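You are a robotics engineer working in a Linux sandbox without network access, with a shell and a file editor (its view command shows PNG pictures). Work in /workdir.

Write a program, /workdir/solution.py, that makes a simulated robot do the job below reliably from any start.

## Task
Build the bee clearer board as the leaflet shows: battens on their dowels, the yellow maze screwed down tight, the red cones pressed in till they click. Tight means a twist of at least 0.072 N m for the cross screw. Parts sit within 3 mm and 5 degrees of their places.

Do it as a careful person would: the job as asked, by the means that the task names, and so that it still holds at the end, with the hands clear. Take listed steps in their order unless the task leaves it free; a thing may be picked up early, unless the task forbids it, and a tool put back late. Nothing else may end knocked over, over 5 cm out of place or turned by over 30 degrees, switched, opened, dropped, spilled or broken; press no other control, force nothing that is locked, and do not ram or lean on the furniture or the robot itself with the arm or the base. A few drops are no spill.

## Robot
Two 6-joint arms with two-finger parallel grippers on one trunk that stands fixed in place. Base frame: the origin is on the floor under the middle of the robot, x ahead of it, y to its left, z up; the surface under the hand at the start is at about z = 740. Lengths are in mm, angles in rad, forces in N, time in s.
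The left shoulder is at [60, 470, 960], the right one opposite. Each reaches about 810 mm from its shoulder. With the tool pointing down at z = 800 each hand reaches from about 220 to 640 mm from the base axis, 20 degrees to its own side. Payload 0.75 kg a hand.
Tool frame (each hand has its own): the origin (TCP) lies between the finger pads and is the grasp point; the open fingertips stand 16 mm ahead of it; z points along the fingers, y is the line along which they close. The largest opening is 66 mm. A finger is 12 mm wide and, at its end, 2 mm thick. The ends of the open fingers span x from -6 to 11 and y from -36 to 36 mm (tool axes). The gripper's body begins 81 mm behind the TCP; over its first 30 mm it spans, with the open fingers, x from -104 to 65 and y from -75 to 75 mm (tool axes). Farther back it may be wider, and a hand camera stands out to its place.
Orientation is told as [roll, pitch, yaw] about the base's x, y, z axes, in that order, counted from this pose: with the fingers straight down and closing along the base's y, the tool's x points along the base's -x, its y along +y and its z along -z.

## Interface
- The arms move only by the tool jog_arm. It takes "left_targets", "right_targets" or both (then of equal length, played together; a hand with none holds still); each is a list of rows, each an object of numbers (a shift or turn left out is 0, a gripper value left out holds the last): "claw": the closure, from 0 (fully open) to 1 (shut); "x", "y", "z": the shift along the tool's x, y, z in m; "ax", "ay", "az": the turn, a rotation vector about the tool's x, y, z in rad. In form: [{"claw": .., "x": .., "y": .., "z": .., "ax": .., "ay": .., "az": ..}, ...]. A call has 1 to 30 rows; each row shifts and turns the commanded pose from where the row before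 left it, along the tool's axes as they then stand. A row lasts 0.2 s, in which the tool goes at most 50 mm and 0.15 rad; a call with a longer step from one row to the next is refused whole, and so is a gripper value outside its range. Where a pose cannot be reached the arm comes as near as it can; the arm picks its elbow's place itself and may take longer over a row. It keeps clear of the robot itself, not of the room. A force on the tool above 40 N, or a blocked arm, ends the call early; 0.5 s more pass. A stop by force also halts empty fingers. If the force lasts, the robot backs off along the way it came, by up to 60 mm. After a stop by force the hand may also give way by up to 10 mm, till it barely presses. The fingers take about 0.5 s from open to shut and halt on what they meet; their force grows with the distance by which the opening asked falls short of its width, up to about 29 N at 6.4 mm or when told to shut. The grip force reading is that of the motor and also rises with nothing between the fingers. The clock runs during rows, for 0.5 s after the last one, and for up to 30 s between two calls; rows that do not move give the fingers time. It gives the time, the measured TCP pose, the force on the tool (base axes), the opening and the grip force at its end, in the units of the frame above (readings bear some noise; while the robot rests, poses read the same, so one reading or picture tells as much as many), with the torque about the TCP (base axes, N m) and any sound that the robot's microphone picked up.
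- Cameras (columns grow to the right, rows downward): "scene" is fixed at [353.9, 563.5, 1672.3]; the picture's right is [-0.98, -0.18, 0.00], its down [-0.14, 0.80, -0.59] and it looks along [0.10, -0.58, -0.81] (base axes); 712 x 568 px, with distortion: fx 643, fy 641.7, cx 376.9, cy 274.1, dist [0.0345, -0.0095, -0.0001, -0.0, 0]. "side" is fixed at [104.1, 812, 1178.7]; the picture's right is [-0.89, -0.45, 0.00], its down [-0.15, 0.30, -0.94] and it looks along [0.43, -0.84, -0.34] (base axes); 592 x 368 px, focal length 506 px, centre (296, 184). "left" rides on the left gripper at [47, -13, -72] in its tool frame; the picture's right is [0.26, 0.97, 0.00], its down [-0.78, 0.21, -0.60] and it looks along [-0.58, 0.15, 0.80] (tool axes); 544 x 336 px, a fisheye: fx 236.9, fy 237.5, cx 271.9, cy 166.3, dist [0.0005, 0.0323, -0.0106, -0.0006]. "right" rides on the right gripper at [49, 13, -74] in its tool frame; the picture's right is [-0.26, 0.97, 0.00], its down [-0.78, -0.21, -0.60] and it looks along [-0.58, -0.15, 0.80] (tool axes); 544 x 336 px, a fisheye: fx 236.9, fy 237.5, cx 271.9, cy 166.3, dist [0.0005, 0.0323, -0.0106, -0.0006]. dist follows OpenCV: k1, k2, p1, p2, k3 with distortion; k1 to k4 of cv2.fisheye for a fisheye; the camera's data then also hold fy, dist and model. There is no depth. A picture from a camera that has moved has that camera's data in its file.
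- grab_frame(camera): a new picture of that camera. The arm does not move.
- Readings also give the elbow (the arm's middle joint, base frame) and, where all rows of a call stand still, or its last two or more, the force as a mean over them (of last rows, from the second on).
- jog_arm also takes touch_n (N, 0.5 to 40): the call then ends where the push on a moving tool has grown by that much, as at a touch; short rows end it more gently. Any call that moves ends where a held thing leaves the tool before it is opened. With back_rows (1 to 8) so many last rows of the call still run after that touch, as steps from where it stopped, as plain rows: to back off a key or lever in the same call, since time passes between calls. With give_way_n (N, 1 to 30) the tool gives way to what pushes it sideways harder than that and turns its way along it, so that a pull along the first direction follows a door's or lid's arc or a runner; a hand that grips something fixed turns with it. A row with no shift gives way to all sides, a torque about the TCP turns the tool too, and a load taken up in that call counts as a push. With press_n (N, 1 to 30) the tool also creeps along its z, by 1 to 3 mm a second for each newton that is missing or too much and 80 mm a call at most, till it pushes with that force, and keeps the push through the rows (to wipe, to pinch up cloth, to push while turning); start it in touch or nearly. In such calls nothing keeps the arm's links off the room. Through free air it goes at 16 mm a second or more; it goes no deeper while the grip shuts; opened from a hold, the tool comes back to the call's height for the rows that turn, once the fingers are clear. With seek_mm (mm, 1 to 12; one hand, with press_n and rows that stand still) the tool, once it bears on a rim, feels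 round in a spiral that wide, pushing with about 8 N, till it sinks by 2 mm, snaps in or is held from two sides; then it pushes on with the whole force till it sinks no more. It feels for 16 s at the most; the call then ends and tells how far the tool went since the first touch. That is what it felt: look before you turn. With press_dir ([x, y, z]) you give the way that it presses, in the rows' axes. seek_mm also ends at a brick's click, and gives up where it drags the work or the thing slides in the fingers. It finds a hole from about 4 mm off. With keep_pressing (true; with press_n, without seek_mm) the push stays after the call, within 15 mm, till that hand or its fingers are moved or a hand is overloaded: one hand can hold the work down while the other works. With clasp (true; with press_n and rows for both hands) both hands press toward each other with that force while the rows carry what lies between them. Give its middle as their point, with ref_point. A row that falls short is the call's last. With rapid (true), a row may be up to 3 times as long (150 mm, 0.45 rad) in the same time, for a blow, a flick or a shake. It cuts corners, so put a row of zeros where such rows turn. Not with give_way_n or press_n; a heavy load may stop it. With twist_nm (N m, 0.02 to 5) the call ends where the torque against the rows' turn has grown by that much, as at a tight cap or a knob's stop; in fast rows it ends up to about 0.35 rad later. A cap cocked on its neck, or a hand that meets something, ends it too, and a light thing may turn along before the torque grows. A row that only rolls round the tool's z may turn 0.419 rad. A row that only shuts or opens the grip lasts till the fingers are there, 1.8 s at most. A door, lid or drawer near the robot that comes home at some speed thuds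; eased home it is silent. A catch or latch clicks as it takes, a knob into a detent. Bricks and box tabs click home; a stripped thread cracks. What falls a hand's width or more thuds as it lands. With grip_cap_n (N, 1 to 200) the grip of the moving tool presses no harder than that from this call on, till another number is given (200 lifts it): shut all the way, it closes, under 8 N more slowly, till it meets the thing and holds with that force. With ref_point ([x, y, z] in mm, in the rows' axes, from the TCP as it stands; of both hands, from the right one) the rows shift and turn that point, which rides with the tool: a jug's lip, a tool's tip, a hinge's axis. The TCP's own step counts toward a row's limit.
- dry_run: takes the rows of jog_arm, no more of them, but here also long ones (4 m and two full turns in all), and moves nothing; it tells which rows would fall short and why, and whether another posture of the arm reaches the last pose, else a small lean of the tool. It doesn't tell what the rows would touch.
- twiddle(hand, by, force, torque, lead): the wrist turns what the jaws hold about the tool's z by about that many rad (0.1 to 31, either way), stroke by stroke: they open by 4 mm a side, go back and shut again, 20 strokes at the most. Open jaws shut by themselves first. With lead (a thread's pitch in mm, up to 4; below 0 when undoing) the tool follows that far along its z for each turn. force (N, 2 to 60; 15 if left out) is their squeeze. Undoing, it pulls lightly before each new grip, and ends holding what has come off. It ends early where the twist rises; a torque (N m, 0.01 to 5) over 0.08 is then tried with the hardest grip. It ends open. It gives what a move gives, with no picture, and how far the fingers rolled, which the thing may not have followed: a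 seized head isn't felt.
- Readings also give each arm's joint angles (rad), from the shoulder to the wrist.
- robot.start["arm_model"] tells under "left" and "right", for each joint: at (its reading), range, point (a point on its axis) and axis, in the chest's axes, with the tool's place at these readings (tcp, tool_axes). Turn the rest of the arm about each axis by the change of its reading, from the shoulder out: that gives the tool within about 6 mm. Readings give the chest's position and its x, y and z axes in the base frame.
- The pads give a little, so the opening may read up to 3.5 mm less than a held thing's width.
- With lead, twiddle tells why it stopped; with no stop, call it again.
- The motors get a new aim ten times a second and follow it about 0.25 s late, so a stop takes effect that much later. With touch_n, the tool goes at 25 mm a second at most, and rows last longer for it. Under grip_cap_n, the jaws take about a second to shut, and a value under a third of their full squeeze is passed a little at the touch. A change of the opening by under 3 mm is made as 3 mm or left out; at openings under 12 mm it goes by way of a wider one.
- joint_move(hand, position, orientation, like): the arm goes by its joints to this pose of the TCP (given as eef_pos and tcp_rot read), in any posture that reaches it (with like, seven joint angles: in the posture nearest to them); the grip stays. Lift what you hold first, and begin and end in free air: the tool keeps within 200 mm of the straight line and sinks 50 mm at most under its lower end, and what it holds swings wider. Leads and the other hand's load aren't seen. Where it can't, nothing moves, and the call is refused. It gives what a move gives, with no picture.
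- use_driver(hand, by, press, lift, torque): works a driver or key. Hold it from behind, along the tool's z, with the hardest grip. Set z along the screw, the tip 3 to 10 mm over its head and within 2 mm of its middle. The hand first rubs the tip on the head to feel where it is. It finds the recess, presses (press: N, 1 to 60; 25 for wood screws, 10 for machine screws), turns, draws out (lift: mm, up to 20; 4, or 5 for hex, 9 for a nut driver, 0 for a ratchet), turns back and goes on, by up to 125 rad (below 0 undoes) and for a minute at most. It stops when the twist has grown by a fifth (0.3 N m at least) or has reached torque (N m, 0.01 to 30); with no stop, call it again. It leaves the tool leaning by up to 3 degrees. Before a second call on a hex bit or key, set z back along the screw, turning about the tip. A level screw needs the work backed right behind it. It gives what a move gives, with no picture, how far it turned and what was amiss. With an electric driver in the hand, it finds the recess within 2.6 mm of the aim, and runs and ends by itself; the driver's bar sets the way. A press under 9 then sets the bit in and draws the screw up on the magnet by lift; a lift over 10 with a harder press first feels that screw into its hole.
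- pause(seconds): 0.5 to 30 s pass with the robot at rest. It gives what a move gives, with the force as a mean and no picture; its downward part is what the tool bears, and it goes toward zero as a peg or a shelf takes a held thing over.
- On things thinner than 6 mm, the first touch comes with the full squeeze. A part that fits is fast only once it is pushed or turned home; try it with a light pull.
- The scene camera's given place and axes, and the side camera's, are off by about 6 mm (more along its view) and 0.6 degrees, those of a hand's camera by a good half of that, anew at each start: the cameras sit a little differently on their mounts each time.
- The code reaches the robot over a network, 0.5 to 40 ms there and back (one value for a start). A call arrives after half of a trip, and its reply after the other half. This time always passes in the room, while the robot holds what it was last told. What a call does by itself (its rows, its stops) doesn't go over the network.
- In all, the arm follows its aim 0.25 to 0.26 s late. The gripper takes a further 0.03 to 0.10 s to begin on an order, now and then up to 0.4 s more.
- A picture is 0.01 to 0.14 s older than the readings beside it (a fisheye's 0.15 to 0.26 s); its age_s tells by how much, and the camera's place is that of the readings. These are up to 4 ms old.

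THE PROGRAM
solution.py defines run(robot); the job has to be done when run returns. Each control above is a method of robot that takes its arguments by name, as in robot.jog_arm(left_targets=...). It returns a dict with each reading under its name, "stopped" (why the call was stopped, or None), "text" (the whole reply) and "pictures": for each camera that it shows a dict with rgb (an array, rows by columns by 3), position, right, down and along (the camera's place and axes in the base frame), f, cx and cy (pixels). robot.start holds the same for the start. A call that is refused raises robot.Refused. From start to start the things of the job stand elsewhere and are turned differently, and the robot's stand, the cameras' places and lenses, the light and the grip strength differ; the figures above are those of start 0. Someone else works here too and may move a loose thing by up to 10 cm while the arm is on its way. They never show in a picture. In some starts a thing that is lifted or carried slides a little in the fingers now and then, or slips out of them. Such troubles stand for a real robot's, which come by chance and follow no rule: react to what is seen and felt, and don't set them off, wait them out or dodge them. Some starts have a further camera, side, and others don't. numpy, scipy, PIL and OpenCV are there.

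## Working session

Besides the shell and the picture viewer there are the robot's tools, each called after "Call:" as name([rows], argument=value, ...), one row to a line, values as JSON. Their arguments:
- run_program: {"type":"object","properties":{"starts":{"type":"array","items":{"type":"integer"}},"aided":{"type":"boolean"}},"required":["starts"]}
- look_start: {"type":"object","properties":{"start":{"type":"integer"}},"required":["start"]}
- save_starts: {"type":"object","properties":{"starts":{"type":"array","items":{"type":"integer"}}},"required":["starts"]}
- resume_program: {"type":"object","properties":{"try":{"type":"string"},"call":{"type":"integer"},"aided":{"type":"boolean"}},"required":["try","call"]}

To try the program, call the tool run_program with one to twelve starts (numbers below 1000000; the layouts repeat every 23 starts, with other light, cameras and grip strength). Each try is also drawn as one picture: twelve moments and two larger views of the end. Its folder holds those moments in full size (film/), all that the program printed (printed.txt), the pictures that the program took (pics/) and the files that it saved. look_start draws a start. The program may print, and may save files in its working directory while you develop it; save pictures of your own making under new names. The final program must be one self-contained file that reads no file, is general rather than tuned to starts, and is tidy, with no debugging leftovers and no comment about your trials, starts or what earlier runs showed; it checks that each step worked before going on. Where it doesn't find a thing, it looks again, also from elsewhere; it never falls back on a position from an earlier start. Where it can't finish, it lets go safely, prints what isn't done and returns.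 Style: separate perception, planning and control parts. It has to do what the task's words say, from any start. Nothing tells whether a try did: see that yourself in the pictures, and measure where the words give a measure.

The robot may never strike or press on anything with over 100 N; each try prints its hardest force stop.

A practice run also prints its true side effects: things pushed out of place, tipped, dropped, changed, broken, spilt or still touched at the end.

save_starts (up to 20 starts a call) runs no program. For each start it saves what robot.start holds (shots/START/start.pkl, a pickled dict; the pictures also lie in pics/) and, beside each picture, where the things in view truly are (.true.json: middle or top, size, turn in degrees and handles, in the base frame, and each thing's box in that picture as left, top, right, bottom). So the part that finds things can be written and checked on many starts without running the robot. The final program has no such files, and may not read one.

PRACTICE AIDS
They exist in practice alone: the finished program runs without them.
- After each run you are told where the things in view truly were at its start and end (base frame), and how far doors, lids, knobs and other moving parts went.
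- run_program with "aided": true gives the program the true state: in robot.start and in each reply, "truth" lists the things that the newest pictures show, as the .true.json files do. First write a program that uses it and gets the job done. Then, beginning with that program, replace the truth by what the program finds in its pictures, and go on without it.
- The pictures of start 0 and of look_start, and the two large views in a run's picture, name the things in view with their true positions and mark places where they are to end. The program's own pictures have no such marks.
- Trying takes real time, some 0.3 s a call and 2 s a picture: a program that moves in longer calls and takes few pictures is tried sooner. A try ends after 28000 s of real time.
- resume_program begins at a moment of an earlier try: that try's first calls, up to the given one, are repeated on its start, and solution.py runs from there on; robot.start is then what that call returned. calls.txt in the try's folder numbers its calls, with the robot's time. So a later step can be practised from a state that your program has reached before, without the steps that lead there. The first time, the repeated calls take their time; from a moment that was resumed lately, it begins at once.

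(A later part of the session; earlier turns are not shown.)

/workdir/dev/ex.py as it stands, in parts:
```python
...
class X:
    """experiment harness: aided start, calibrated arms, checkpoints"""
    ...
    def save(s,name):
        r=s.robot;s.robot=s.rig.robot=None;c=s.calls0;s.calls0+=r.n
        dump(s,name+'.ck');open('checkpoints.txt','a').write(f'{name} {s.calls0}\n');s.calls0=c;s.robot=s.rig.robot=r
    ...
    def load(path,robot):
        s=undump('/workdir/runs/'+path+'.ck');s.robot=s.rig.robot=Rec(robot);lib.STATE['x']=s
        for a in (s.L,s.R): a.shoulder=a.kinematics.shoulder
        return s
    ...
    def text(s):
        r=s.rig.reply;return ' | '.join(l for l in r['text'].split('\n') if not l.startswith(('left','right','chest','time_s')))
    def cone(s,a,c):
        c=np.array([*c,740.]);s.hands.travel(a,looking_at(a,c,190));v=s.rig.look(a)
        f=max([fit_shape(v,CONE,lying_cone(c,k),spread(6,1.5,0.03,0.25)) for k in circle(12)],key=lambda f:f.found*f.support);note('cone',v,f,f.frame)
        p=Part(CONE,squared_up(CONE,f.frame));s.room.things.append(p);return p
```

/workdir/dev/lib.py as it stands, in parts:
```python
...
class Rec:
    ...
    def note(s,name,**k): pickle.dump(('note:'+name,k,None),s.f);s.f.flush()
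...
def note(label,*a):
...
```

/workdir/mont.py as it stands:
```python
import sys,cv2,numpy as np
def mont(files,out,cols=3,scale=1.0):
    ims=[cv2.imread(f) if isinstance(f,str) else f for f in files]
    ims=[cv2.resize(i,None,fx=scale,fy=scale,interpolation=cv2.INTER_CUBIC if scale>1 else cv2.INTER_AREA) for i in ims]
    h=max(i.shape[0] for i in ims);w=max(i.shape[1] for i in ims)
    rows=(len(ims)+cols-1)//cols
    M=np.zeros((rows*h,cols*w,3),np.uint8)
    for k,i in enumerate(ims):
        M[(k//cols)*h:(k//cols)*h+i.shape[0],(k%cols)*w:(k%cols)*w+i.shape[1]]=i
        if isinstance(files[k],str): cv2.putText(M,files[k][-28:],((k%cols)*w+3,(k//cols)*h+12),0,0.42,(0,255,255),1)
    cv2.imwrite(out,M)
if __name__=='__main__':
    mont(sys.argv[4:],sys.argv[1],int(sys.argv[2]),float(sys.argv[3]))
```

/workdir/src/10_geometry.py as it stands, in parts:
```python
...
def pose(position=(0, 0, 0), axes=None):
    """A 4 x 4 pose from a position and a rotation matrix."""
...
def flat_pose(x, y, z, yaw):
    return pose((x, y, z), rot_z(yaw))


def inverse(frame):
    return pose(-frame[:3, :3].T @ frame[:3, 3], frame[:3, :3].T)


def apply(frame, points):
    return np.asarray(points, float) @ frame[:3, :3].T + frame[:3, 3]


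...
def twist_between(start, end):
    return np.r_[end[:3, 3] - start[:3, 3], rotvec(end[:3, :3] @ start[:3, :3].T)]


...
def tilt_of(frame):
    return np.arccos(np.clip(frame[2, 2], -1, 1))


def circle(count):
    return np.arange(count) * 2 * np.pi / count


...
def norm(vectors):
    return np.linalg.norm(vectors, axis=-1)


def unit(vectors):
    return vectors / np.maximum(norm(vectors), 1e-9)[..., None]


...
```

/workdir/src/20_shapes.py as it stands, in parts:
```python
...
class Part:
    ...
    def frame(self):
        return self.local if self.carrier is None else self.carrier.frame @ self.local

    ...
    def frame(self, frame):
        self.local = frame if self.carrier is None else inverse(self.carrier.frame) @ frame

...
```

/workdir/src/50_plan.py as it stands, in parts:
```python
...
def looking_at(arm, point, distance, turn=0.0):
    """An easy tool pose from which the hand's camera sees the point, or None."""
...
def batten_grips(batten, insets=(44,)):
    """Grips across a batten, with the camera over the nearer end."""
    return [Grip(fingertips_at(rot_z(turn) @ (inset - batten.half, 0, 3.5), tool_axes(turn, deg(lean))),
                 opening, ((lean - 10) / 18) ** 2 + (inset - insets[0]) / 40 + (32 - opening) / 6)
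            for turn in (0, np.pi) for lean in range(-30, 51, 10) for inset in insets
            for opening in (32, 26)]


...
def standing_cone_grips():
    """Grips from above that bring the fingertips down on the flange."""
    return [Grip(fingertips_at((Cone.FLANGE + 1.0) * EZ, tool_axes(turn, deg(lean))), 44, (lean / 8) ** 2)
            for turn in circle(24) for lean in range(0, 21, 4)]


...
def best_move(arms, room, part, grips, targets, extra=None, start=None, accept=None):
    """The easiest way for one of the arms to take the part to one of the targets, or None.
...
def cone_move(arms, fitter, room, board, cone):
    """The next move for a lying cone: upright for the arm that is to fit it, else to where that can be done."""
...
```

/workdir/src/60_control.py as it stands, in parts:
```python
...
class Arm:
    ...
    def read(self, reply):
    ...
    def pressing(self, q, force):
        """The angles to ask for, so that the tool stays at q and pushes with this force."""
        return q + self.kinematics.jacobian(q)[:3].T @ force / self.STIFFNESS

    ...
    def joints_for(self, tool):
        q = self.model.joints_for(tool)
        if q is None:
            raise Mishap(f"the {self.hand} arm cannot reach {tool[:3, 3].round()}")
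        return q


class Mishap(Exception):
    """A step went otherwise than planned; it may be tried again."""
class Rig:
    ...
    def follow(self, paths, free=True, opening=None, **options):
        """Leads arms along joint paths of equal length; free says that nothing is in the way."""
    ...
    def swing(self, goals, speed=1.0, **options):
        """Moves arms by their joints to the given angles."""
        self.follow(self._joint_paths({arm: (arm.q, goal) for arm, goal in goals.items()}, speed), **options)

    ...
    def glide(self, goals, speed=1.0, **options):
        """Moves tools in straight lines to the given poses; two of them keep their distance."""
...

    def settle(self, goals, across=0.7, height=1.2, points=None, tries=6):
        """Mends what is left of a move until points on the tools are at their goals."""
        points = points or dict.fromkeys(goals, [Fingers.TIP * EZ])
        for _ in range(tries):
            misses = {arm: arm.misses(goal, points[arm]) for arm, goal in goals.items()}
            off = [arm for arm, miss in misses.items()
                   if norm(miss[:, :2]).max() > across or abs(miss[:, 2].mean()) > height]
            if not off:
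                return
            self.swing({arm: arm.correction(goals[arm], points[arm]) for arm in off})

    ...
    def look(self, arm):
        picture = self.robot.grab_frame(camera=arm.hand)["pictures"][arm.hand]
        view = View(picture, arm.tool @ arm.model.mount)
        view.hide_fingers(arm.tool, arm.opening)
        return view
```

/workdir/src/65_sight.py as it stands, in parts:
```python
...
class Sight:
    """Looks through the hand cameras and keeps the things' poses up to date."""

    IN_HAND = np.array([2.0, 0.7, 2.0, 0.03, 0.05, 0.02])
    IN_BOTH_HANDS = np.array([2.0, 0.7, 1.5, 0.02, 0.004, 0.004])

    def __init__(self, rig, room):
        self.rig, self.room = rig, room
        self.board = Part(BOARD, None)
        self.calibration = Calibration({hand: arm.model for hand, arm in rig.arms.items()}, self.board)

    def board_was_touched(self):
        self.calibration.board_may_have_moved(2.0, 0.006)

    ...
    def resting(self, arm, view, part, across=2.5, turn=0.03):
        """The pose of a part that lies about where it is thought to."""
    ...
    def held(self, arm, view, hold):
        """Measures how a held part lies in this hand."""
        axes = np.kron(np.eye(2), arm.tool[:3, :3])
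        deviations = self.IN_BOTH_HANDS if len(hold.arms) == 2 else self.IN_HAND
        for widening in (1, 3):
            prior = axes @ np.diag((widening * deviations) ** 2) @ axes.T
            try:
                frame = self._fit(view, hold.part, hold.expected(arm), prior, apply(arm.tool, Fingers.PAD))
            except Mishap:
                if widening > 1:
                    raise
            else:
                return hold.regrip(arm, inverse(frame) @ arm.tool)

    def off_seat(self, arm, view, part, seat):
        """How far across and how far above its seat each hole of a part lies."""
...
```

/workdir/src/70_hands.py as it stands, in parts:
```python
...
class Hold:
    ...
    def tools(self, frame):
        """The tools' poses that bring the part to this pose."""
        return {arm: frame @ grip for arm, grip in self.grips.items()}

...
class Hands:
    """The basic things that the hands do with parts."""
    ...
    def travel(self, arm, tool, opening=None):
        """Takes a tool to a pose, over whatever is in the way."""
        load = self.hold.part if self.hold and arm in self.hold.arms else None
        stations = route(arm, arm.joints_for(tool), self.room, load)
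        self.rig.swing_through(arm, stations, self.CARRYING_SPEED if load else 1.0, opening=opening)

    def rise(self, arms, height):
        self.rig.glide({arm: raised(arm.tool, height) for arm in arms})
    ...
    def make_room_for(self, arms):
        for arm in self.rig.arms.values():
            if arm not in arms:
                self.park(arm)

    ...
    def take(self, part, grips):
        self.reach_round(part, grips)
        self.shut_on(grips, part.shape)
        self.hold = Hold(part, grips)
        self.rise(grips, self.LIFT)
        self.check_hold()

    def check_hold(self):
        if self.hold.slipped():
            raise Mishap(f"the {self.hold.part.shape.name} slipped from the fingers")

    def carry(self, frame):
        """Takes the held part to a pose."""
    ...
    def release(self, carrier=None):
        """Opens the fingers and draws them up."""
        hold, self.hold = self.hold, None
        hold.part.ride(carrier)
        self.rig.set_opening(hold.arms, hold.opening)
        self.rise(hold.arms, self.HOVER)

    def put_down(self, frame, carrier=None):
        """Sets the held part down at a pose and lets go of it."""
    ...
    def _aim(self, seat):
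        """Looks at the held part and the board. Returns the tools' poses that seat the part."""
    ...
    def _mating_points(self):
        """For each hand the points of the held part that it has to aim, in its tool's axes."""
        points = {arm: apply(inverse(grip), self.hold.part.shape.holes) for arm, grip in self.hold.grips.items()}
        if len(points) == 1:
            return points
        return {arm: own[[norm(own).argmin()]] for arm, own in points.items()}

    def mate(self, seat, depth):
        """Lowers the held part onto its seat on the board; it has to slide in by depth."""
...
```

```bash
cd /workdir; grep -v "\] board\|reached\|shut" runs/021*/log.txt; cat runs/021*/checkpoints.txt
```

```text
[58] long batten #1 1.00 137 w0.93 (-0.5 0.7 -0.6 1.7 -2.9 -11.2)
[59] long batten #2 1.00 152 w0.95 (-0.4 1.0 2.4 7.5 0.7 -7.2)
[69] long batten #3 0.97 88 w0.95 (-0.7 -0.4 0.1 2.3 -2.4 -3.7)
[70] long batten #4 0.96 129 w0.95 (0.3 0.0 0.1 -2.6 -13.6 -0.4)
[72] put (-0.6 -0.6 -0.8 1.3 3.2 -1.1)
[90] long batten #9 0.97 119 w0.94 (2.3 -1.0 -1.4 2.3 -4.3 -1.1)
[91] long batten #10 0.99 131 w0.97 (1.8 0.3 -1.1 -1.3 -1.9 2.6)
[101] long batten #11 0.89 71 w0.77 (-0.8 -0.0 -0.3 1.8 5.4 -4.0)
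[102] long batten #13 0.92 123 w0.90 (0.4 -0.1 0.6 0.5 -15.6 -0.8)
[104] long batten #15 0.89 72 w0.77 (-0.4 0.0 -0.3 1.5 3.7 -1.5)
[105] long batten #17 0.94 124 w0.93 (-0.2 0.1 -0.3 -0.1 -1.8 1.4)
[110] over (-0.4 0.2 -20.4) (-0.1 0.2 -20.8)
[111] down (0.4 -0.1 -6.5) (0.4 -0.5 -9.6) (-0.7 -0.7 0.2) (0.1 -0.1 1.5)
[112] home (-0.5 0.1 0.1) (0.3 0.1 0.5) (-0.7 1.1 5.0) (-5.3 -0.3 4.3)
[115] long batten #20 0.94 98 w0.75 (0.2 -0.5 -1.6 5.3 -6.7 3.2)
[115] seated? (0.8 1.1) (-0.3 -3.0)
[116] long batten #22 0.97 150 w0.79 (-0.0 0.6 1.3 6.8 -4.6 -0.3)
[116] seated? (0.6 0.6) (3.0 -0.4)
[116] move 0.00 left 10.00 (392.1 -63.7 749.0)
[119] short batten #23 1.00 136 w0.98 (0.6 -0.4 0.4 -0.3 -0.0 -0.9)
[127] short batten #24 0.94 96 w0.88 (-0.1 0.4 1.5 -6.4 -18.9 -3.7)
[129] put (1.3 -0.1 0.8 0.0 1.2 0.7)
[131] move 0.33 right 0.00
[134] short batten #25 1.00 148 w0.98 (2.6 2.0 0.9 4.6 -5.1 6.2)
[146] short batten #26 0.85 117 w0.83 (-0.7 -0.1 2.9 -1.1 9.4 -0.4)
[148] short batten #28 0.76 105 w0.74 (-0.3 0.1 2.8 -24.8 -30.2 2.9)
[154] over (-1.2 -0.7 -12.2 -1.2 -1.5 -14.1)
[155] down (-2.4 -1.0 -3.1 -2.4 -0.7 -5.3) (-3.9 0.3 15.0)
[156] home (-2.5 -1.3 -0.5 -2.5 -1.4 -2.7) (-1.9 1.1 16.9)
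[159] short batten #31 0.81 127 w0.71 (0.2 0.6 9.8 -4.8 1.8 -3.7)
[159] seated? (1.0 0.4) (10.0 9.6)
[161] short batten #33 0.89 87 w0.87 (0.5 2.1 5.0 -13.7 7.1 -1.1)
[161] seated? (2.4 2.2) (5.7 4.3)
[161] move 0.00 left 10.00
[164] short batten #34 0.98 131 w0.97 (2.1 -0.9 0.2 5.9 -2.8 -2.3)
[175] short batten #35 0.81 82 w0.58 (-1.1 -0.2 2.1 -5.2 10.1 -4.2)
[177] short batten #37 0.81 83 w0.48 (-0.0 -0.1 1.9 9.0 -25.1 0.5)
[183] over (0.2 -0.5 -11.0 0.2 -0.9 -10.9)
[184] down (-0.9 0.1 -7.7 -0.9 -0.2 -7.8) (-5.7 7.5 12.5)
[185] circled (-2.4 0.8 -6.1 -2.4 2.5 -7.3) (-3.7 4.5 11.8)
[188] short batten #39 0.63 65 w0.52 (-5.5 -0.4 -2.3 -13.6 35.1 -9.9)
[194] over (0.1 0.4 -10.3 0.1 0.1 -10.6)
[195] down (-0.4 0.9 -6.8 -0.4 0.6 -7.2) (-5.7 2.9 9.0)
[196] circled (-3.5 3.1 -6.3 -3.5 2.6 -7.8) (-2.0 2.6 7.5)
[199] short batten #41 0.59 65 w0.47 (-3.5 -0.2 1.6 -0.1 -15.7 -2.3)
[199] short batten #42 0.59 65 w0.47 (-3.5 -0.2 1.7 4.4 -14.6 -1.9)
parked 74
pulled 87
longs 116
relayed 131
short1 161
```

```bash
cd /workdir; python - <<'E'
import glob,cv2
from mont import mont
fs=sorted(glob.glob('runs/021*/v/*.jpg'));mont([fs[i-1] for i in (25,26,28,31,33,37)],'v/a.png',3,1)
E
```

```text
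(no output)
```

View /workdir/v/a.png

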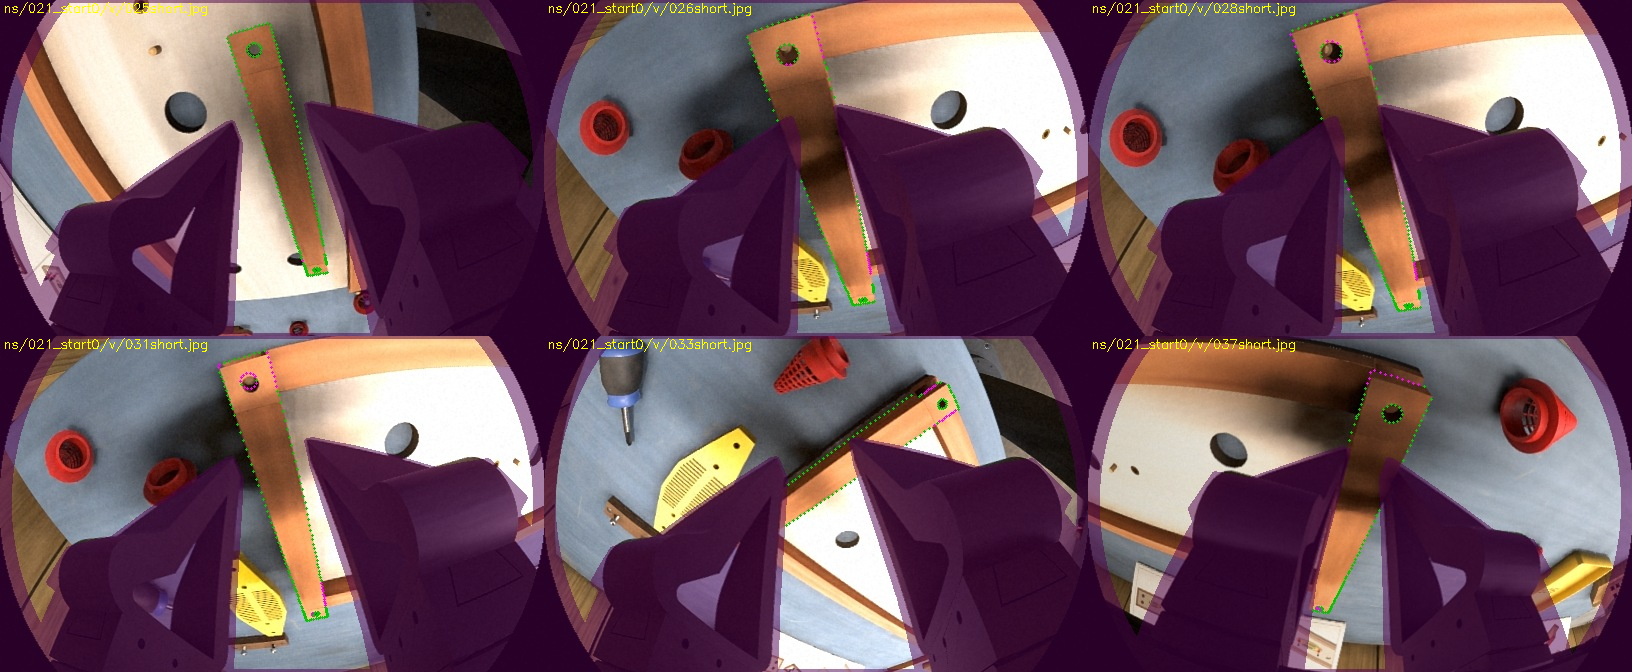

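```bash
cd /workdir
python - <<'E'
s=open('src/60_control.py').read()
s=s.replace('''    def settle(self''','''    def trace(self, arm, tools, rows_each=3):
        """Leads a tool that touches something through a few poses that lie close together."""
        stations = [arm.joints_for(tool) for tool in tools]
        legs = zip([arm.q] + stations, stations)
        self.follow({arm: [q for leg in legs for q in np.linspace(*leg, rows_each + 1)[1:]]}, free=False)

    def settle(self''')
open('src/60_control.py','w').write(s)
s=open('src/65_sight.py').read()
s=s.replace("IN_HAND = np.array([2.0, 0.7, 2.0, 0.03, 0.05, 0.02])","IN_HAND = np.array([1.5, 0.6, 1.0, 0.02, 0.04, 0.015])").replace("IN_BOTH_HANDS = np.array([2.0, 0.7, 1.5,","IN_BOTH_HANDS = np.array([1.5, 0.6, 1.0,").replace("for widening in (1, 3):","for widening in (1, 4):")
open('src/65_sight.py','w').write(s)
s=open('src/70_hands.py').read()
s+='''
    def lap_in(self, seat):
        """Lowers a short batten onto its dowels, the end under the camera first.

        Its shoulders have less play than the dowels' chamfers allow for. So each end is landed on
        its dowel's top well clear of them, and then slid against them till it drops.
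        """
        hold, (arm,) = self.hold, self.hold.arms
        near, far = sorted(SHORT.holes, key=lambda hole: norm(hole - hold.grips[arm][:3, 3]))
        along, outward = unit(far - near), np.sign(seat[0, 3]) * seat[0, :3]

        def offset(ahead, near_out, near_up, far_out, far_up):
            turn = rot(np.cross(along, (far_out - near_out) * outward + (far_up - near_up) * EZ) / norm(far - near))
            return pose(near + ahead * along + near_out * outward + near_up * EZ - turn @ near, turn)

        aside = offset(0, 27, 24, 27, 24)
        self.carry(self.sight.board.frame @ seat @ aside)
        for attempt in range(4):
            self.rig.glide(hold.tools(self.sight.board.frame @ seat @ aside)) if attempt else None
            seated = self._aim(seat)[arm] @ inverse(hold.grips[arm])
            points = self._mating_points()

            def tool(*offsets):
                return seated @ offset(*offsets) @ hold.grips[arm]

            def state():  # DEV
                m = apply(inverse(seated) @ hold.part.frame, np.array([near, far])) - (near, far)  # DEV
                return np.c_[m @ along, m @ outward, m[:, 2]], arm.force  # DEV

            self.rig.glide({arm: tool(1.8, 1.8, 17, 2.2, 21)})
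            self.rig.glide({arm: tool(1.8, 1.8, 12, 2.2, 16)})
            self.rig.settle({arm: tool(1.8, 1.8, 12, 2.2, 16)}, 0.9, 1.5, points)
            note("over", state())  # DEV
            self.rig.trace(arm, [tool(1.8, 1.8, 5.5, 2.2, 11)], 4)
            note("landed", state())  # DEV
            self.rig.trace(arm, [tool(-3, -3, 4.5, 2.2, 10), tool(0, 0, 3, 2.2, 8)], 4)
            note("slid", state())  # DEV
            self.sight.board_was_touched()
            self.check_hold()
            if apply(inverse(seated) @ hold.part.frame, near)[2] - near[2] < 6:
                self.rig.trace(arm, [tool(0, 0, 2.5, 2.2, 4), tool(0, 0, 1, -3, 0), tool(0, 0, -1.5, 0, -5)], 4)
                note("home", state())  # DEV
                return
            self.rig.glide({arm: tool(0, 0, 24, 0, 24)})
        raise Mishap("the short batten does not go onto its dowels")
'''
open('src/70_hands.py','w').write(s)
E
cat > solution.py <<'E'
import sys;sys.path.insert(0,'/workdir/dev')
from ex import *
def run(robot):
    x=X.load('021_start0/relayed',robot);H=x.hands;room=x.room;arms=[x.L,x.R]
    def seat_short(part,xb):
        part.seat=None
        seats=[flat_pose(xb,0,0,t) for t in (deg(90),deg(-90))];m=best_move(arms,room,part,batten_grips(SHORT),[x.board.frame@s for s in seats]);seat=inverse(x.board.frame)@m.target
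        note('move',m.cost,m.arm.hand,np.degrees(tilt_of(DOWN@(part.frame@m.grip.tool)[:3,:3])))
        H.take(part,{m.arm:m.grip});H.lap_in(seat);H.release(x.board);a=m.arm
        note('seated?',x.sight.off_seat(a,x.rig.look(a),part,seat))
        H.travel(a,looking_at(a,m.target[:3,3],190,0.9));note('seated?',x.sight.off_seat(a,x.rig.look(a),part,seat));part.seat=part.local=seat
        note('truth',[np.array(t['centre']+[t['yaw'],t['tilt']]) for t in robot.grab_frame(camera='scene')['truth'] if t['name']=='short batten']);x.robot.n+=1
    s1,s2=sorted(room.of(SHORT),key=lambda p:p.frame[1,3])
    for k in range(3): seat_short(s1,-250)
    x.save('short1')
    for k in range(3): seat_short(s2,250)
    x.save('shorts')
E
```

```text
(no output)
```

Call:
resume_program(try="021_start0", call=131, aided=true)

```text
start 0: the program ran to its end; ended at 392 s after 147 calls; force stops 0; side effects: none; picture: runs/022_start0/film.png
truly, at the start (base frame, mm): clearer board middle [553.0, -135.0, 753.0], turned -91.0 degrees; long batten middle [347.0, -143.0, 749.0], turned -86.0 degrees; short batten middle [579.0, 189.0, 749.0], turned -12.0 degrees; long batten middle [403.0, -122.0, 749.0], turned -91.0 degrees; short batten middle [654.0, 297.0, 749.0], turned -173.0 degrees; escape maze middle [557.0, -446.0, 745.0], turned -1.0 degrees; escape cone middle [334.0, 197.0, 752.0], turned 156.0 degrees; escape cone middle [451.0, 293.0, 752.0], turned 133.0 degrees; escape cone middle [408.0, -451.0, 752.0], turned -42.0 degrees; escape cone middle [350.0, -530.0, 752.0], turned -74.0 degrees; stubby screwdriver middle [524.0, -548.0, 756.0], turned 31.0 degrees
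truly, at the end (base frame, mm): clearer board middle [445.0, -135.0, 753.0], turned -90.0 degrees; long batten middle [540.0, -136.0, 758.0], turned -90.0 degrees; short batten middle [443.0, -385.0, 758.0], turned 180.0 degrees; long batten middle [349.0, -135.0, 758.0], turned -90.0 degrees; short batten middle [446.0, 115.0, 758.0], turned 180.0 degrees; escape maze middle [557.0, -446.0, 745.0], turned -1.0 degrees; escape cone middle [334.0, 197.0, 752.0], turned 156.0 degrees; escape cone middle [451.0, 293.0, 752.0], turned 133.0 degrees; escape cone middle [408.0, -451.0, 752.0], turned -42.0 degrees; escape cone middle [350.0, -530.0, 752.0], turned -74.0 degrees; stubby screwdriver middle [524.0, -548.0, 756.0], turned 31.0 degrees; scrap tray middle [545.0, 450.0, 751.0], turned -90.0 degrees; leaflet middle [831.0, -39.0, 873.0], turned -95.0 degrees
```

```bash
cd /workdir; grep -v "\] board\|reached\|shut" runs/022*/log.txt; cat runs/022*/checkpoints.txt
```

```text
[131] move 0.33 right 0.00
[134] short batten #1 0.99 147 w0.98 (2.0 2.3 0.5 1.4 -5.1 5.5)
[145] short batten #2 0.87 119 w0.83 (-0.9 0.0 -5.0 5.2 80.6 3.1)
[147] over (2.5 1.8 11.6 2.4 2.1 16.3) (1.0 -0.1 1.6)
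[148] landed (2.2 1.6 6.9 2.1 2.5 12.0) (0.3 -0.9 6.0)
[149] slid (0.4 -0.3 3.2 0.3 2.5 8.6) (-1.0 0.3 2.8)
[150] home (0.7 -0.2 -0.1 0.7 0.3 -2.8) (-4.2 0.1 6.9)
[153] short batten #5 0.88 128 w0.86 (-0.6 -0.5 1.9 -6.3 20.5 -1.1)
[153] seated? (0.5 0.7) (3.9 -0.0)
[155] short batten #7 0.80 78 w0.77 (2.7 -4.8 6.0 -74.1 18.1 10.9)
[155] seated? (5.9 4.3) (7.6 4.2)
[155] truth (444.0 -385.0 758.0 180.0 0.0) (654.0 297.0 749.0 -173.0 0.0)
[156] move 0.35 right 0.00
[158] short batten #8 0.97 132 w0.90 (-0.1 -0.5 0.5 2.9 4.4 -0.0)
[164] short batten #9 0.89 120 w0.86 (0.2 0.4 -0.0 10.6 4.0 1.5)
[167] over (1.9 1.7 13.3 1.8 2.5 17.1) (-0.1 -0.1 -1.2)
[168] landed (3.1 1.1 7.8 3.0 1.8 13.8) (-1.6 -0.6 11.1)
[169] slid (3.6 0.8 7.4 3.4 3.5 13.9) (-6.2 -1.2 13.8)
[172] short batten #11 0.85 111 w0.80 (-0.4 0.1 -2.2 3.6 32.9 3.4)
[177] over (1.7 1.1 12.0 1.6 1.7 16.8) (2.1 0.6 -1.8)
[178] landed (2.5 2.3 8.0 2.4 3.7 14.6) (0.0 0.5 4.4)
[179] slid (-0.1 -0.0 3.9 -0.2 2.3 9.7) (-3.8 0.3 2.2)
[180] home (0.9 -0.2 0.6 0.9 0.0 -0.6) (-3.4 -0.5 7.3)
[183] short batten #14 0.88 130 w0.86 (-0.2 -0.2 2.0 -4.5 20.7 -0.3)
[183] seated? (0.2 0.2) (3.9 0.0)
[185] short batten #16 0.78 75 w0.76 (3.0 -4.5 5.5 -74.5 14.3 9.4)
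[185] seated? (5.6 4.3) (6.8 4.1)
[185] truth (445.0 -386.0 758.0 180.0 0.0) (654.0 297.0 749.0 -173.0 0.0)
[186] move 0.35 right 0.00
[188] short batten #17 0.94 128 w0.77 (0.1 -0.5 0.2 1.3 3.2 -0.3)
[194] short batten #18 0.88 117 w0.84 (-0.9 0.9 -0.4 8.3 9.4 12.5)
[202] over (1.3 2.9 12.5 1.3 2.7 16.6) (1.3 -0.1 -2.1)
[203] landed (-0.0 0.0 6.1 -0.1 1.3 9.8) (-0.3 -0.1 1.7)
[204] slid (-0.9 -1.3 3.6 -1.0 3.0 7.8) (-3.7 -0.5 1.0)
[205] home (-0.4 -1.5 0.6 -0.4 -1.0 -3.2) (-4.4 -0.4 5.4)
[208] short batten #21 1.00 133 w0.98 (-0.1 0.3 1.9 -23.0 23.9 -5.0)
[208] seated? (1.1 0.1) (4.1 -0.3)
[210] short batten #23 0.75 74 w0.70 (4.1 -5.9 8.0 -78.8 31.5 15.1)
[210] seated? (7.9 5.8) (10.9 5.0)
[210] truth (443.0 -386.0 758.0 179.0 0.0) (654.0 297.0 749.0 -173.0 0.0)
[211] move 0.00 left 10.00
[214] short batten #24 1.00 133 w0.98 (1.4 -1.2 0.2 4.2 -1.3 -3.3)
[224] short batten #25 0.95 98 w0.94 (-1.3 0.0 1.1 1.2 6.9 -0.5)
[226] over (1.3 1.3 11.9 1.3 2.3 16.6) (-3.1 3.6 0.9)
[227] landed (1.1 0.1 6.1 1.0 -0.4 12.7) (0.9 -0.8 2.2)
[228] slid (1.2 -0.1 2.9 1.1 1.5 8.6) (-2.4 3.0 1.6)
[229] home (0.4 -0.3 0.2 0.4 -0.6 -2.3) (-4.3 3.5 4.0)
[232] short batten #28 0.95 111 w0.64 (0.6 -1.0 -0.3 5.5 4.1 -5.8)
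[232] seated? (0.9 1.7) (0.1 -0.7)
[234] short batten #30 1.00 100 w0.96 (0.1 -0.3 -0.4 30.2 1.1 -4.4)
[234] seated? (0.2 1.0) (-0.2 -0.5)
[234] truth (443.0 -386.0 758.0 179.0 0.0) (447.0 114.0 758.0 180.0 0.0)
[235] move 0.00 left 10.00
[237] short batten #31 1.00 71 w0.96 (0.6 -0.6 -0.4 -0.1 2.9 -4.3)
[243] short batten #32 0.95 97 w0.94 (-0.9 0.0 -0.8 3.1 5.3 0.3)
[246] over (2.2 1.5 13.0 2.1 2.1 17.9) (1.8 -1.5 -1.0)
[247] landed (1.0 1.0 4.4 0.9 2.8 9.5) (1.2 -0.7 0.6)
[248] slid (0.8 -0.1 2.7 0.6 4.7 8.3) (-0.7 1.2 2.9)
[249] home (0.4 0.5 1.8 0.4 2.1 -1.1) (-4.0 4.3 7.5)
[252] short batten #35 0.99 117 w0.96 (1.1 1.4 3.3 5.9 -39.3 8.3)
[252] seated? (0.9 2.2) (-0.4 7.1)
[254] short batten #37 1.00 116 w0.97 (0.4 1.9 3.4 22.7 -39.6 9.2)
[254] seated? (0.9 2.6) (-0.3 7.2)
[254] truth (444.0 -386.0 758.0 180.0 0.0) (446.0 116.0 762.0 -180.0 2.0)
[255] move 0.00 left 10.00
[257] short batten #38 0.86 97 w0.41 (-0.1 2.6 0.9 -0.3 -5.7 15.4)
[264] short batten #39 0.96 97 w0.92 (0.4 1.0 3.1 -0.4 -34.3 15.3)
[269] over (1.4 1.7 12.0 1.3 2.0 15.9) (1.7 -1.9 -0.2)
[270] landed (2.4 2.2 7.3 2.3 2.9 12.5) (-1.0 1.7 3.0)
[271] slid (1.0 -0.0 3.3 0.9 2.4 8.4) (-1.9 0.7 1.4)
[272] home (0.5 0.1 0.1 0.4 1.4 -2.6) (-3.8 2.7 2.4)
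[275] short batten #42 1.00 112 w0.96 (0.5 -0.9 -0.5 5.0 3.7 -5.6)
[275] seated? (0.7 1.6) (-0.1 -0.8)
[277] short batten #44 1.00 110 w0.97 (0.2 -0.2 -0.3 30.8 2.6 -5.5)
[277] seated? (0.2 1.0) (0.0 -0.5)
[277] truth (443.0 -385.0 758.0 180.0 0.0) (446.0 115.0 758.0 180.0 0.0)
short1 211
shorts 278
```

```bash
cd /workdir; python - <<'E'
import glob,cv2
from mont import mont
fs=sorted(glob.glob('runs/022*/v/*.jpg'));mont([cv2.imread(fs[i-1])[0:336,130:460] for i in (2,5,7,11)],'v/a.png',4,1.4)
E
```

```text
(no output)
```

View /workdir/v/a.png

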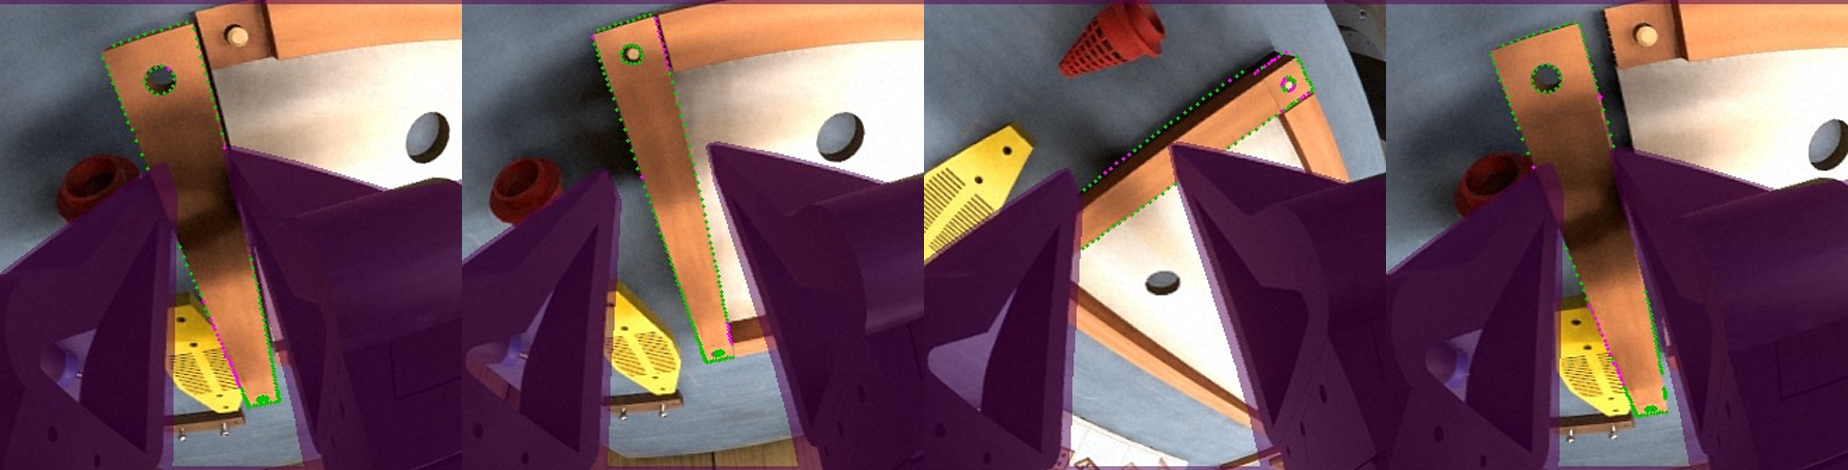

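```bash
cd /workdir
python - <<'E'
s=open('src/70_hands.py').read()
s=s.replace("tool(0, 0, 1, -3, 0), tool(0, 0, -1.5, 0, -5)], 4)","tool(0, 0, 1.5, -2, 1), tool(0, 0, 0.5, -6, -2),\n                                     tool(0, 0, -1.5, 0, -6)], 4)")
s=s.replace('''self.CARRYING_SPEED if load else 1.0, opening=opening)
''','''self.CARRYING_SPEED if load else 1.0, opening=opening)
        note("travel", len(stations), twist_between(tool, arm.tool) * [1, 1, 1, 1e3, 1e3, 1e3])  # DEV
''')
open('src/70_hands.py','w').write(s)
E
cat > solution.py <<'E'
import sys;sys.path.insert(0,'/workdir/dev')
from ex import *
def run(robot):
    x=X.load('022_start0/shorts',robot);H=x.hands;room=x.room;arms=[x.L,x.R];rig=x.rig
    def go(part,m,carrier=None):
        note('move',m.cost,m.arm.hand,np.degrees(tilt_of(DOWN@(part.frame@m.grip.tool)[:3,:3])),m.target[:3,3]);H.take(part,{m.arm:m.grip});H.put_down(m.target,carrier)
    for a,c,hole in ((x.L,(451,293),(170,38)),(x.R,(408,-451),(-170,-38))):
        H.make_room_for([a]);cone=x.cone(a,c)
        while tilt_of(cone.frame)>0.5:
            t=time.time();m=cone_move(arms,a,room,x.board,cone);note('planned',time.time()-t);go(cone,m)
            if tilt_of(m.target)<0.5: cone.frame=pose(m.target[:3,3]*(1,1,0)+(0,0,m.target[2,3]-3.2))
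            cone.frame=x.sight.resting(m.arm,x.rig.look(m.arm),cone,5)
        x.save('stood'+a.hand)
        cone.frame=pose(cone.frame[:3,3])
        m=best_move([a],room,cone,standing_cone_grips(),[x.board.frame@flat_pose(*hole,0,t) for t in circle(12)]);seat=inverse(x.board.frame)@m.target
        H.take(cone,{a:m.grip});goals=H.mate(seat,6.2);note(x.text(),a.opening)
        q0=a.q
        for F in (3,6,10,14,18,22,26,30,35):
            rig.swing({a:a.pressing(q0,(0,0,-F))},free=False);note('press',F,twist_between(goals[a],a.tool)[:3],a.force,a.opening,x.text())
        rig.swing({a:a.q},free=False);H.release(x.board);note('seated?',x.sight.off_seat(a,x.rig.look(a),cone,seat));cone.seat=cone.local=seat
        x.save('in'+a.hand)
E
```

```text
(no output)
```

Call:
resume_program(try="022_start0", call=278, aided=true)

```text
start 0: the program crashed; ended at 558 s after 95 calls; force stops 0; side effects: none; picture: runs/023_start0/film.png
truly, at the start (base frame, mm): clearer board middle [553.0, -135.0, 753.0], turned -91.0 degrees; long batten middle [347.0, -143.0, 749.0], turned -86.0 degrees; short batten middle [579.0, 189.0, 749.0], turned -12.0 degrees; long batten middle [403.0, -122.0, 749.0], turned -91.0 degrees; short batten middle [654.0, 297.0, 749.0], turned -173.0 degrees; escape maze middle [557.0, -446.0, 745.0], turned -1.0 degrees; escape cone middle [334.0, 197.0, 752.0], turned 156.0 degrees; escape cone middle [451.0, 293.0, 752.0], turned 133.0 degrees; escape cone middle [408.0, -451.0, 752.0], turned -42.0 degrees; escape cone middle [350.0, -530.0, 752.0], turned -74.0 degrees; stubby screwdriver middle [524.0, -548.0, 756.0], turned 31.0 degrees
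truly, at the end (base frame, mm): clearer board middle [444.0, -134.0, 753.0], turned -90.0 degrees; long batten middle [540.0, -134.0, 758.0], turned -90.0 degrees; short batten middle [443.0, -385.0, 762.0], turned 179.0 degrees; long batten middle [349.0, -133.0, 758.0], turned -90.0 degrees; short batten middle [446.0, 116.0, 758.0], turned 180.0 degrees; escape maze middle [557.0, -446.0, 745.0], turned -1.0 degrees; escape cone middle [334.0, 197.0, 752.0], turned 156.0 degrees; escape cone middle [407.0, 37.0, 769.0], turned 88.0 degrees; escape cone middle [400.0, -579.0, 766.0], turned 93.0 degrees; escape cone middle [350.0, -530.0, 752.0], turned -74.0 degrees; stubby screwdriver middle [524.0, -548.0, 756.0], turned 31.0 degrees; scrap tray middle [545.0, 450.0, 751.0], turned -90.0 degrees
Traceback (most recent call last):
  File "solution.py", line 15, in run
    m=best_move([a],room,cone,standing_cone_grips(),[x.board.frame@flat_pose(*hole,0,t) for t in circle(12)]);seat=inverse(x.board.frame)@m.target
                                                                                                                                          ^^^^^^^^
AttributeError: 'NoneType' object has no attribute 'target'
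```

```bash
cd /workdir; grep -v "\] board\|reached" runs/023*/log.txt; cat runs/023*/checkpoints.txt
```

```text
[279] travel 1 (0.5 -1.7 0.8 -13.5 0.2 3.6)
[280] cone #1 0.87 35 w0.78 (0.0 0.0 0.0 0.0 0.0 0.0)
[280] planned 0.46
[280] move 2.39 left 0.66 (484.2 222.7 757.0)
[281] travel 3 (-1.0 -1.7 -0.5 2.9 -2.1 -9.0)
[282] cone #2 0.99 67 w0.96 (-0.5 0.2 -0.3 16.3 2.4 15.0)
[289] shut 32.80 18.50
[291] travel 1 (0.1 2.4 -0.7 3.8 3.4 5.4)
[292] cone #3 0.94 69 w0.90 (0.2 0.2 0.8 18.7 -11.3 -1.4)
[294] put (-1.4 -1.2 0.5 1.4 3.5 -1.0)
[297] cone #4 0.99 70 w0.97 (-2.3 -0.6 0.1 18.2 -10.6 -2.9)
[297] planned 0.03
[297] move 0.62 left 48.79 (469.7 211.9 749.4)
[298] travel 3 (-0.4 0.6 -0.8 -2.7 3.5 -7.8)
[299] cone #5 0.98 89 w0.94 (0.1 1.1 1.2 6.0 -4.4 7.0)
[304] shut 27.60 17.70
[307] travel 1 (-0.7 0.1 -0.2 4.8 -0.1 -0.2)
[308] cone #6 1.00 68 w0.98 (-0.2 -0.3 1.1 3.8 14.7 -0.1)
[310] put (1.7 -0.2 2.3 -0.9 -7.1 0.1)
[313] cone #7 1.00 70 w0.99 (4.0 1.2 1.4 0.4 -0.0 0.1)
[314] travel 3 (1.8 0.5 2.3 -2.3 -6.6 1.6)
[315] cone #8 0.98 79 w0.95 (0.2 0.0 -0.2 1.1 -13.0 -0.2)
[319] shut 27.60 19.40
[321] travel 3 (0.9 -0.5 3.1 3.9 -9.4 7.0)
[322] cone #9 0.60 42 w0.52 (0.0 -0.1 -1.0 16.8 10.3 0.3)
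[324] cone #11 0.66 46 w0.60 (-0.2 0.3 -0.6 21.2 6.9 0.4)
[326] over (0.2 0.0 -9.1)
[327] down (-0.7 -0.2 -1.9) (-4.9 5.3 1.7)
[328] home (-0.9 -0.2 -1.8) (-2.6 4.1 3.3)
[328]  27.60
[329] press 3 (1.0 0.4 1.5) (1.5 -2.7 4.7) 27.60 
[330] press 6 (0.9 0.6 1.2) (4.2 -5.2 7.6) 27.60 
[331] press 10 (0.6 0.8 1.2) (-0.5 0.6 9.9) 27.60 
[332] press 14 (0.5 1.0 0.9) (4.2 -5.2 11.9) 27.60 
[333] press 18 (0.5 0.9 0.7) (4.0 -5.7 16.1) 27.60 
[334] press 22 (0.7 0.8 -0.7) (4.0 -4.4 14.4) 27.70 heard: snap
[335] press 26 (0.7 0.8 -0.9) (6.4 -7.7 17.5) 27.70 
[336] press 30 (0.3 1.6 -1.3) (6.4 -7.6 20.0) 27.70 
[337] press 35 (0.6 1.7 -1.4) (7.4 -6.9 29.4) 27.70 
[341] cone #14 0.98 79 w0.94 (0.4 0.2 1.5 12.2 -1.3 0.0)
[341] seated? (0.5) (1.5)
[342] travel 3 (-2.5 2.3 -2.5 -13.9 6.9 1.9)
[343] travel 1 (-1.1 2.6 -1.7 4.7 3.9 4.5)
[344] cone #15 1.00 55 w0.97 (0.0 0.0 0.0 0.0 0.0 0.0)
[344] planned 5.92
[344] move 6.10 right 0.42 (394.2 -551.3 757.0)
[345] travel 3 (-1.0 0.5 -0.8 4.0 2.2 4.1)
[346] cone #16 1.00 81 w0.98 (0.9 0.4 1.0 -0.2 -0.2 0.5)
[349] shut 33.00 19.40
[351] travel 1 (-1.5 0.6 -2.3 2.5 4.9 0.5)
[352] cone #17 0.99 86 w0.96 (0.0 0.1 0.8 0.8 6.6 11.4)
[354] put (0.4 0.1 0.8 -1.3 -4.9 -0.7)
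[357] cone #18 1.00 83 w0.98 (0.1 -0.2 1.2 -6.5 2.8 -1.5)
[357] planned 0.20
[357] move 3.20 right 50.40 (398.1 -580.5 749.4)
[359] travel 1 (2.2 -1.2 -0.1 -0.1 -8.3 0.7)
[360] cone #19 0.97 81 w0.95 (5.1 -6.9 -0.4 3.9 -3.5 47.1)
[364] shut 27.60 17.50
[367] travel 3 (-0.5 1.1 0.7 3.7 4.1 2.0)
[368] cone #20 0.97 72 w0.93 (-0.9 -1.3 -1.0 -31.8 2.0 0.6)
[370] put (0.0 1.0 1.6 -1.2 1.4 -0.0)
[373] cone #21 1.00 71 w0.99 (1.6 2.6 0.4 5.3 -3.5 0.4)
stoodleft 313
inleft 341
stoodright 373
```

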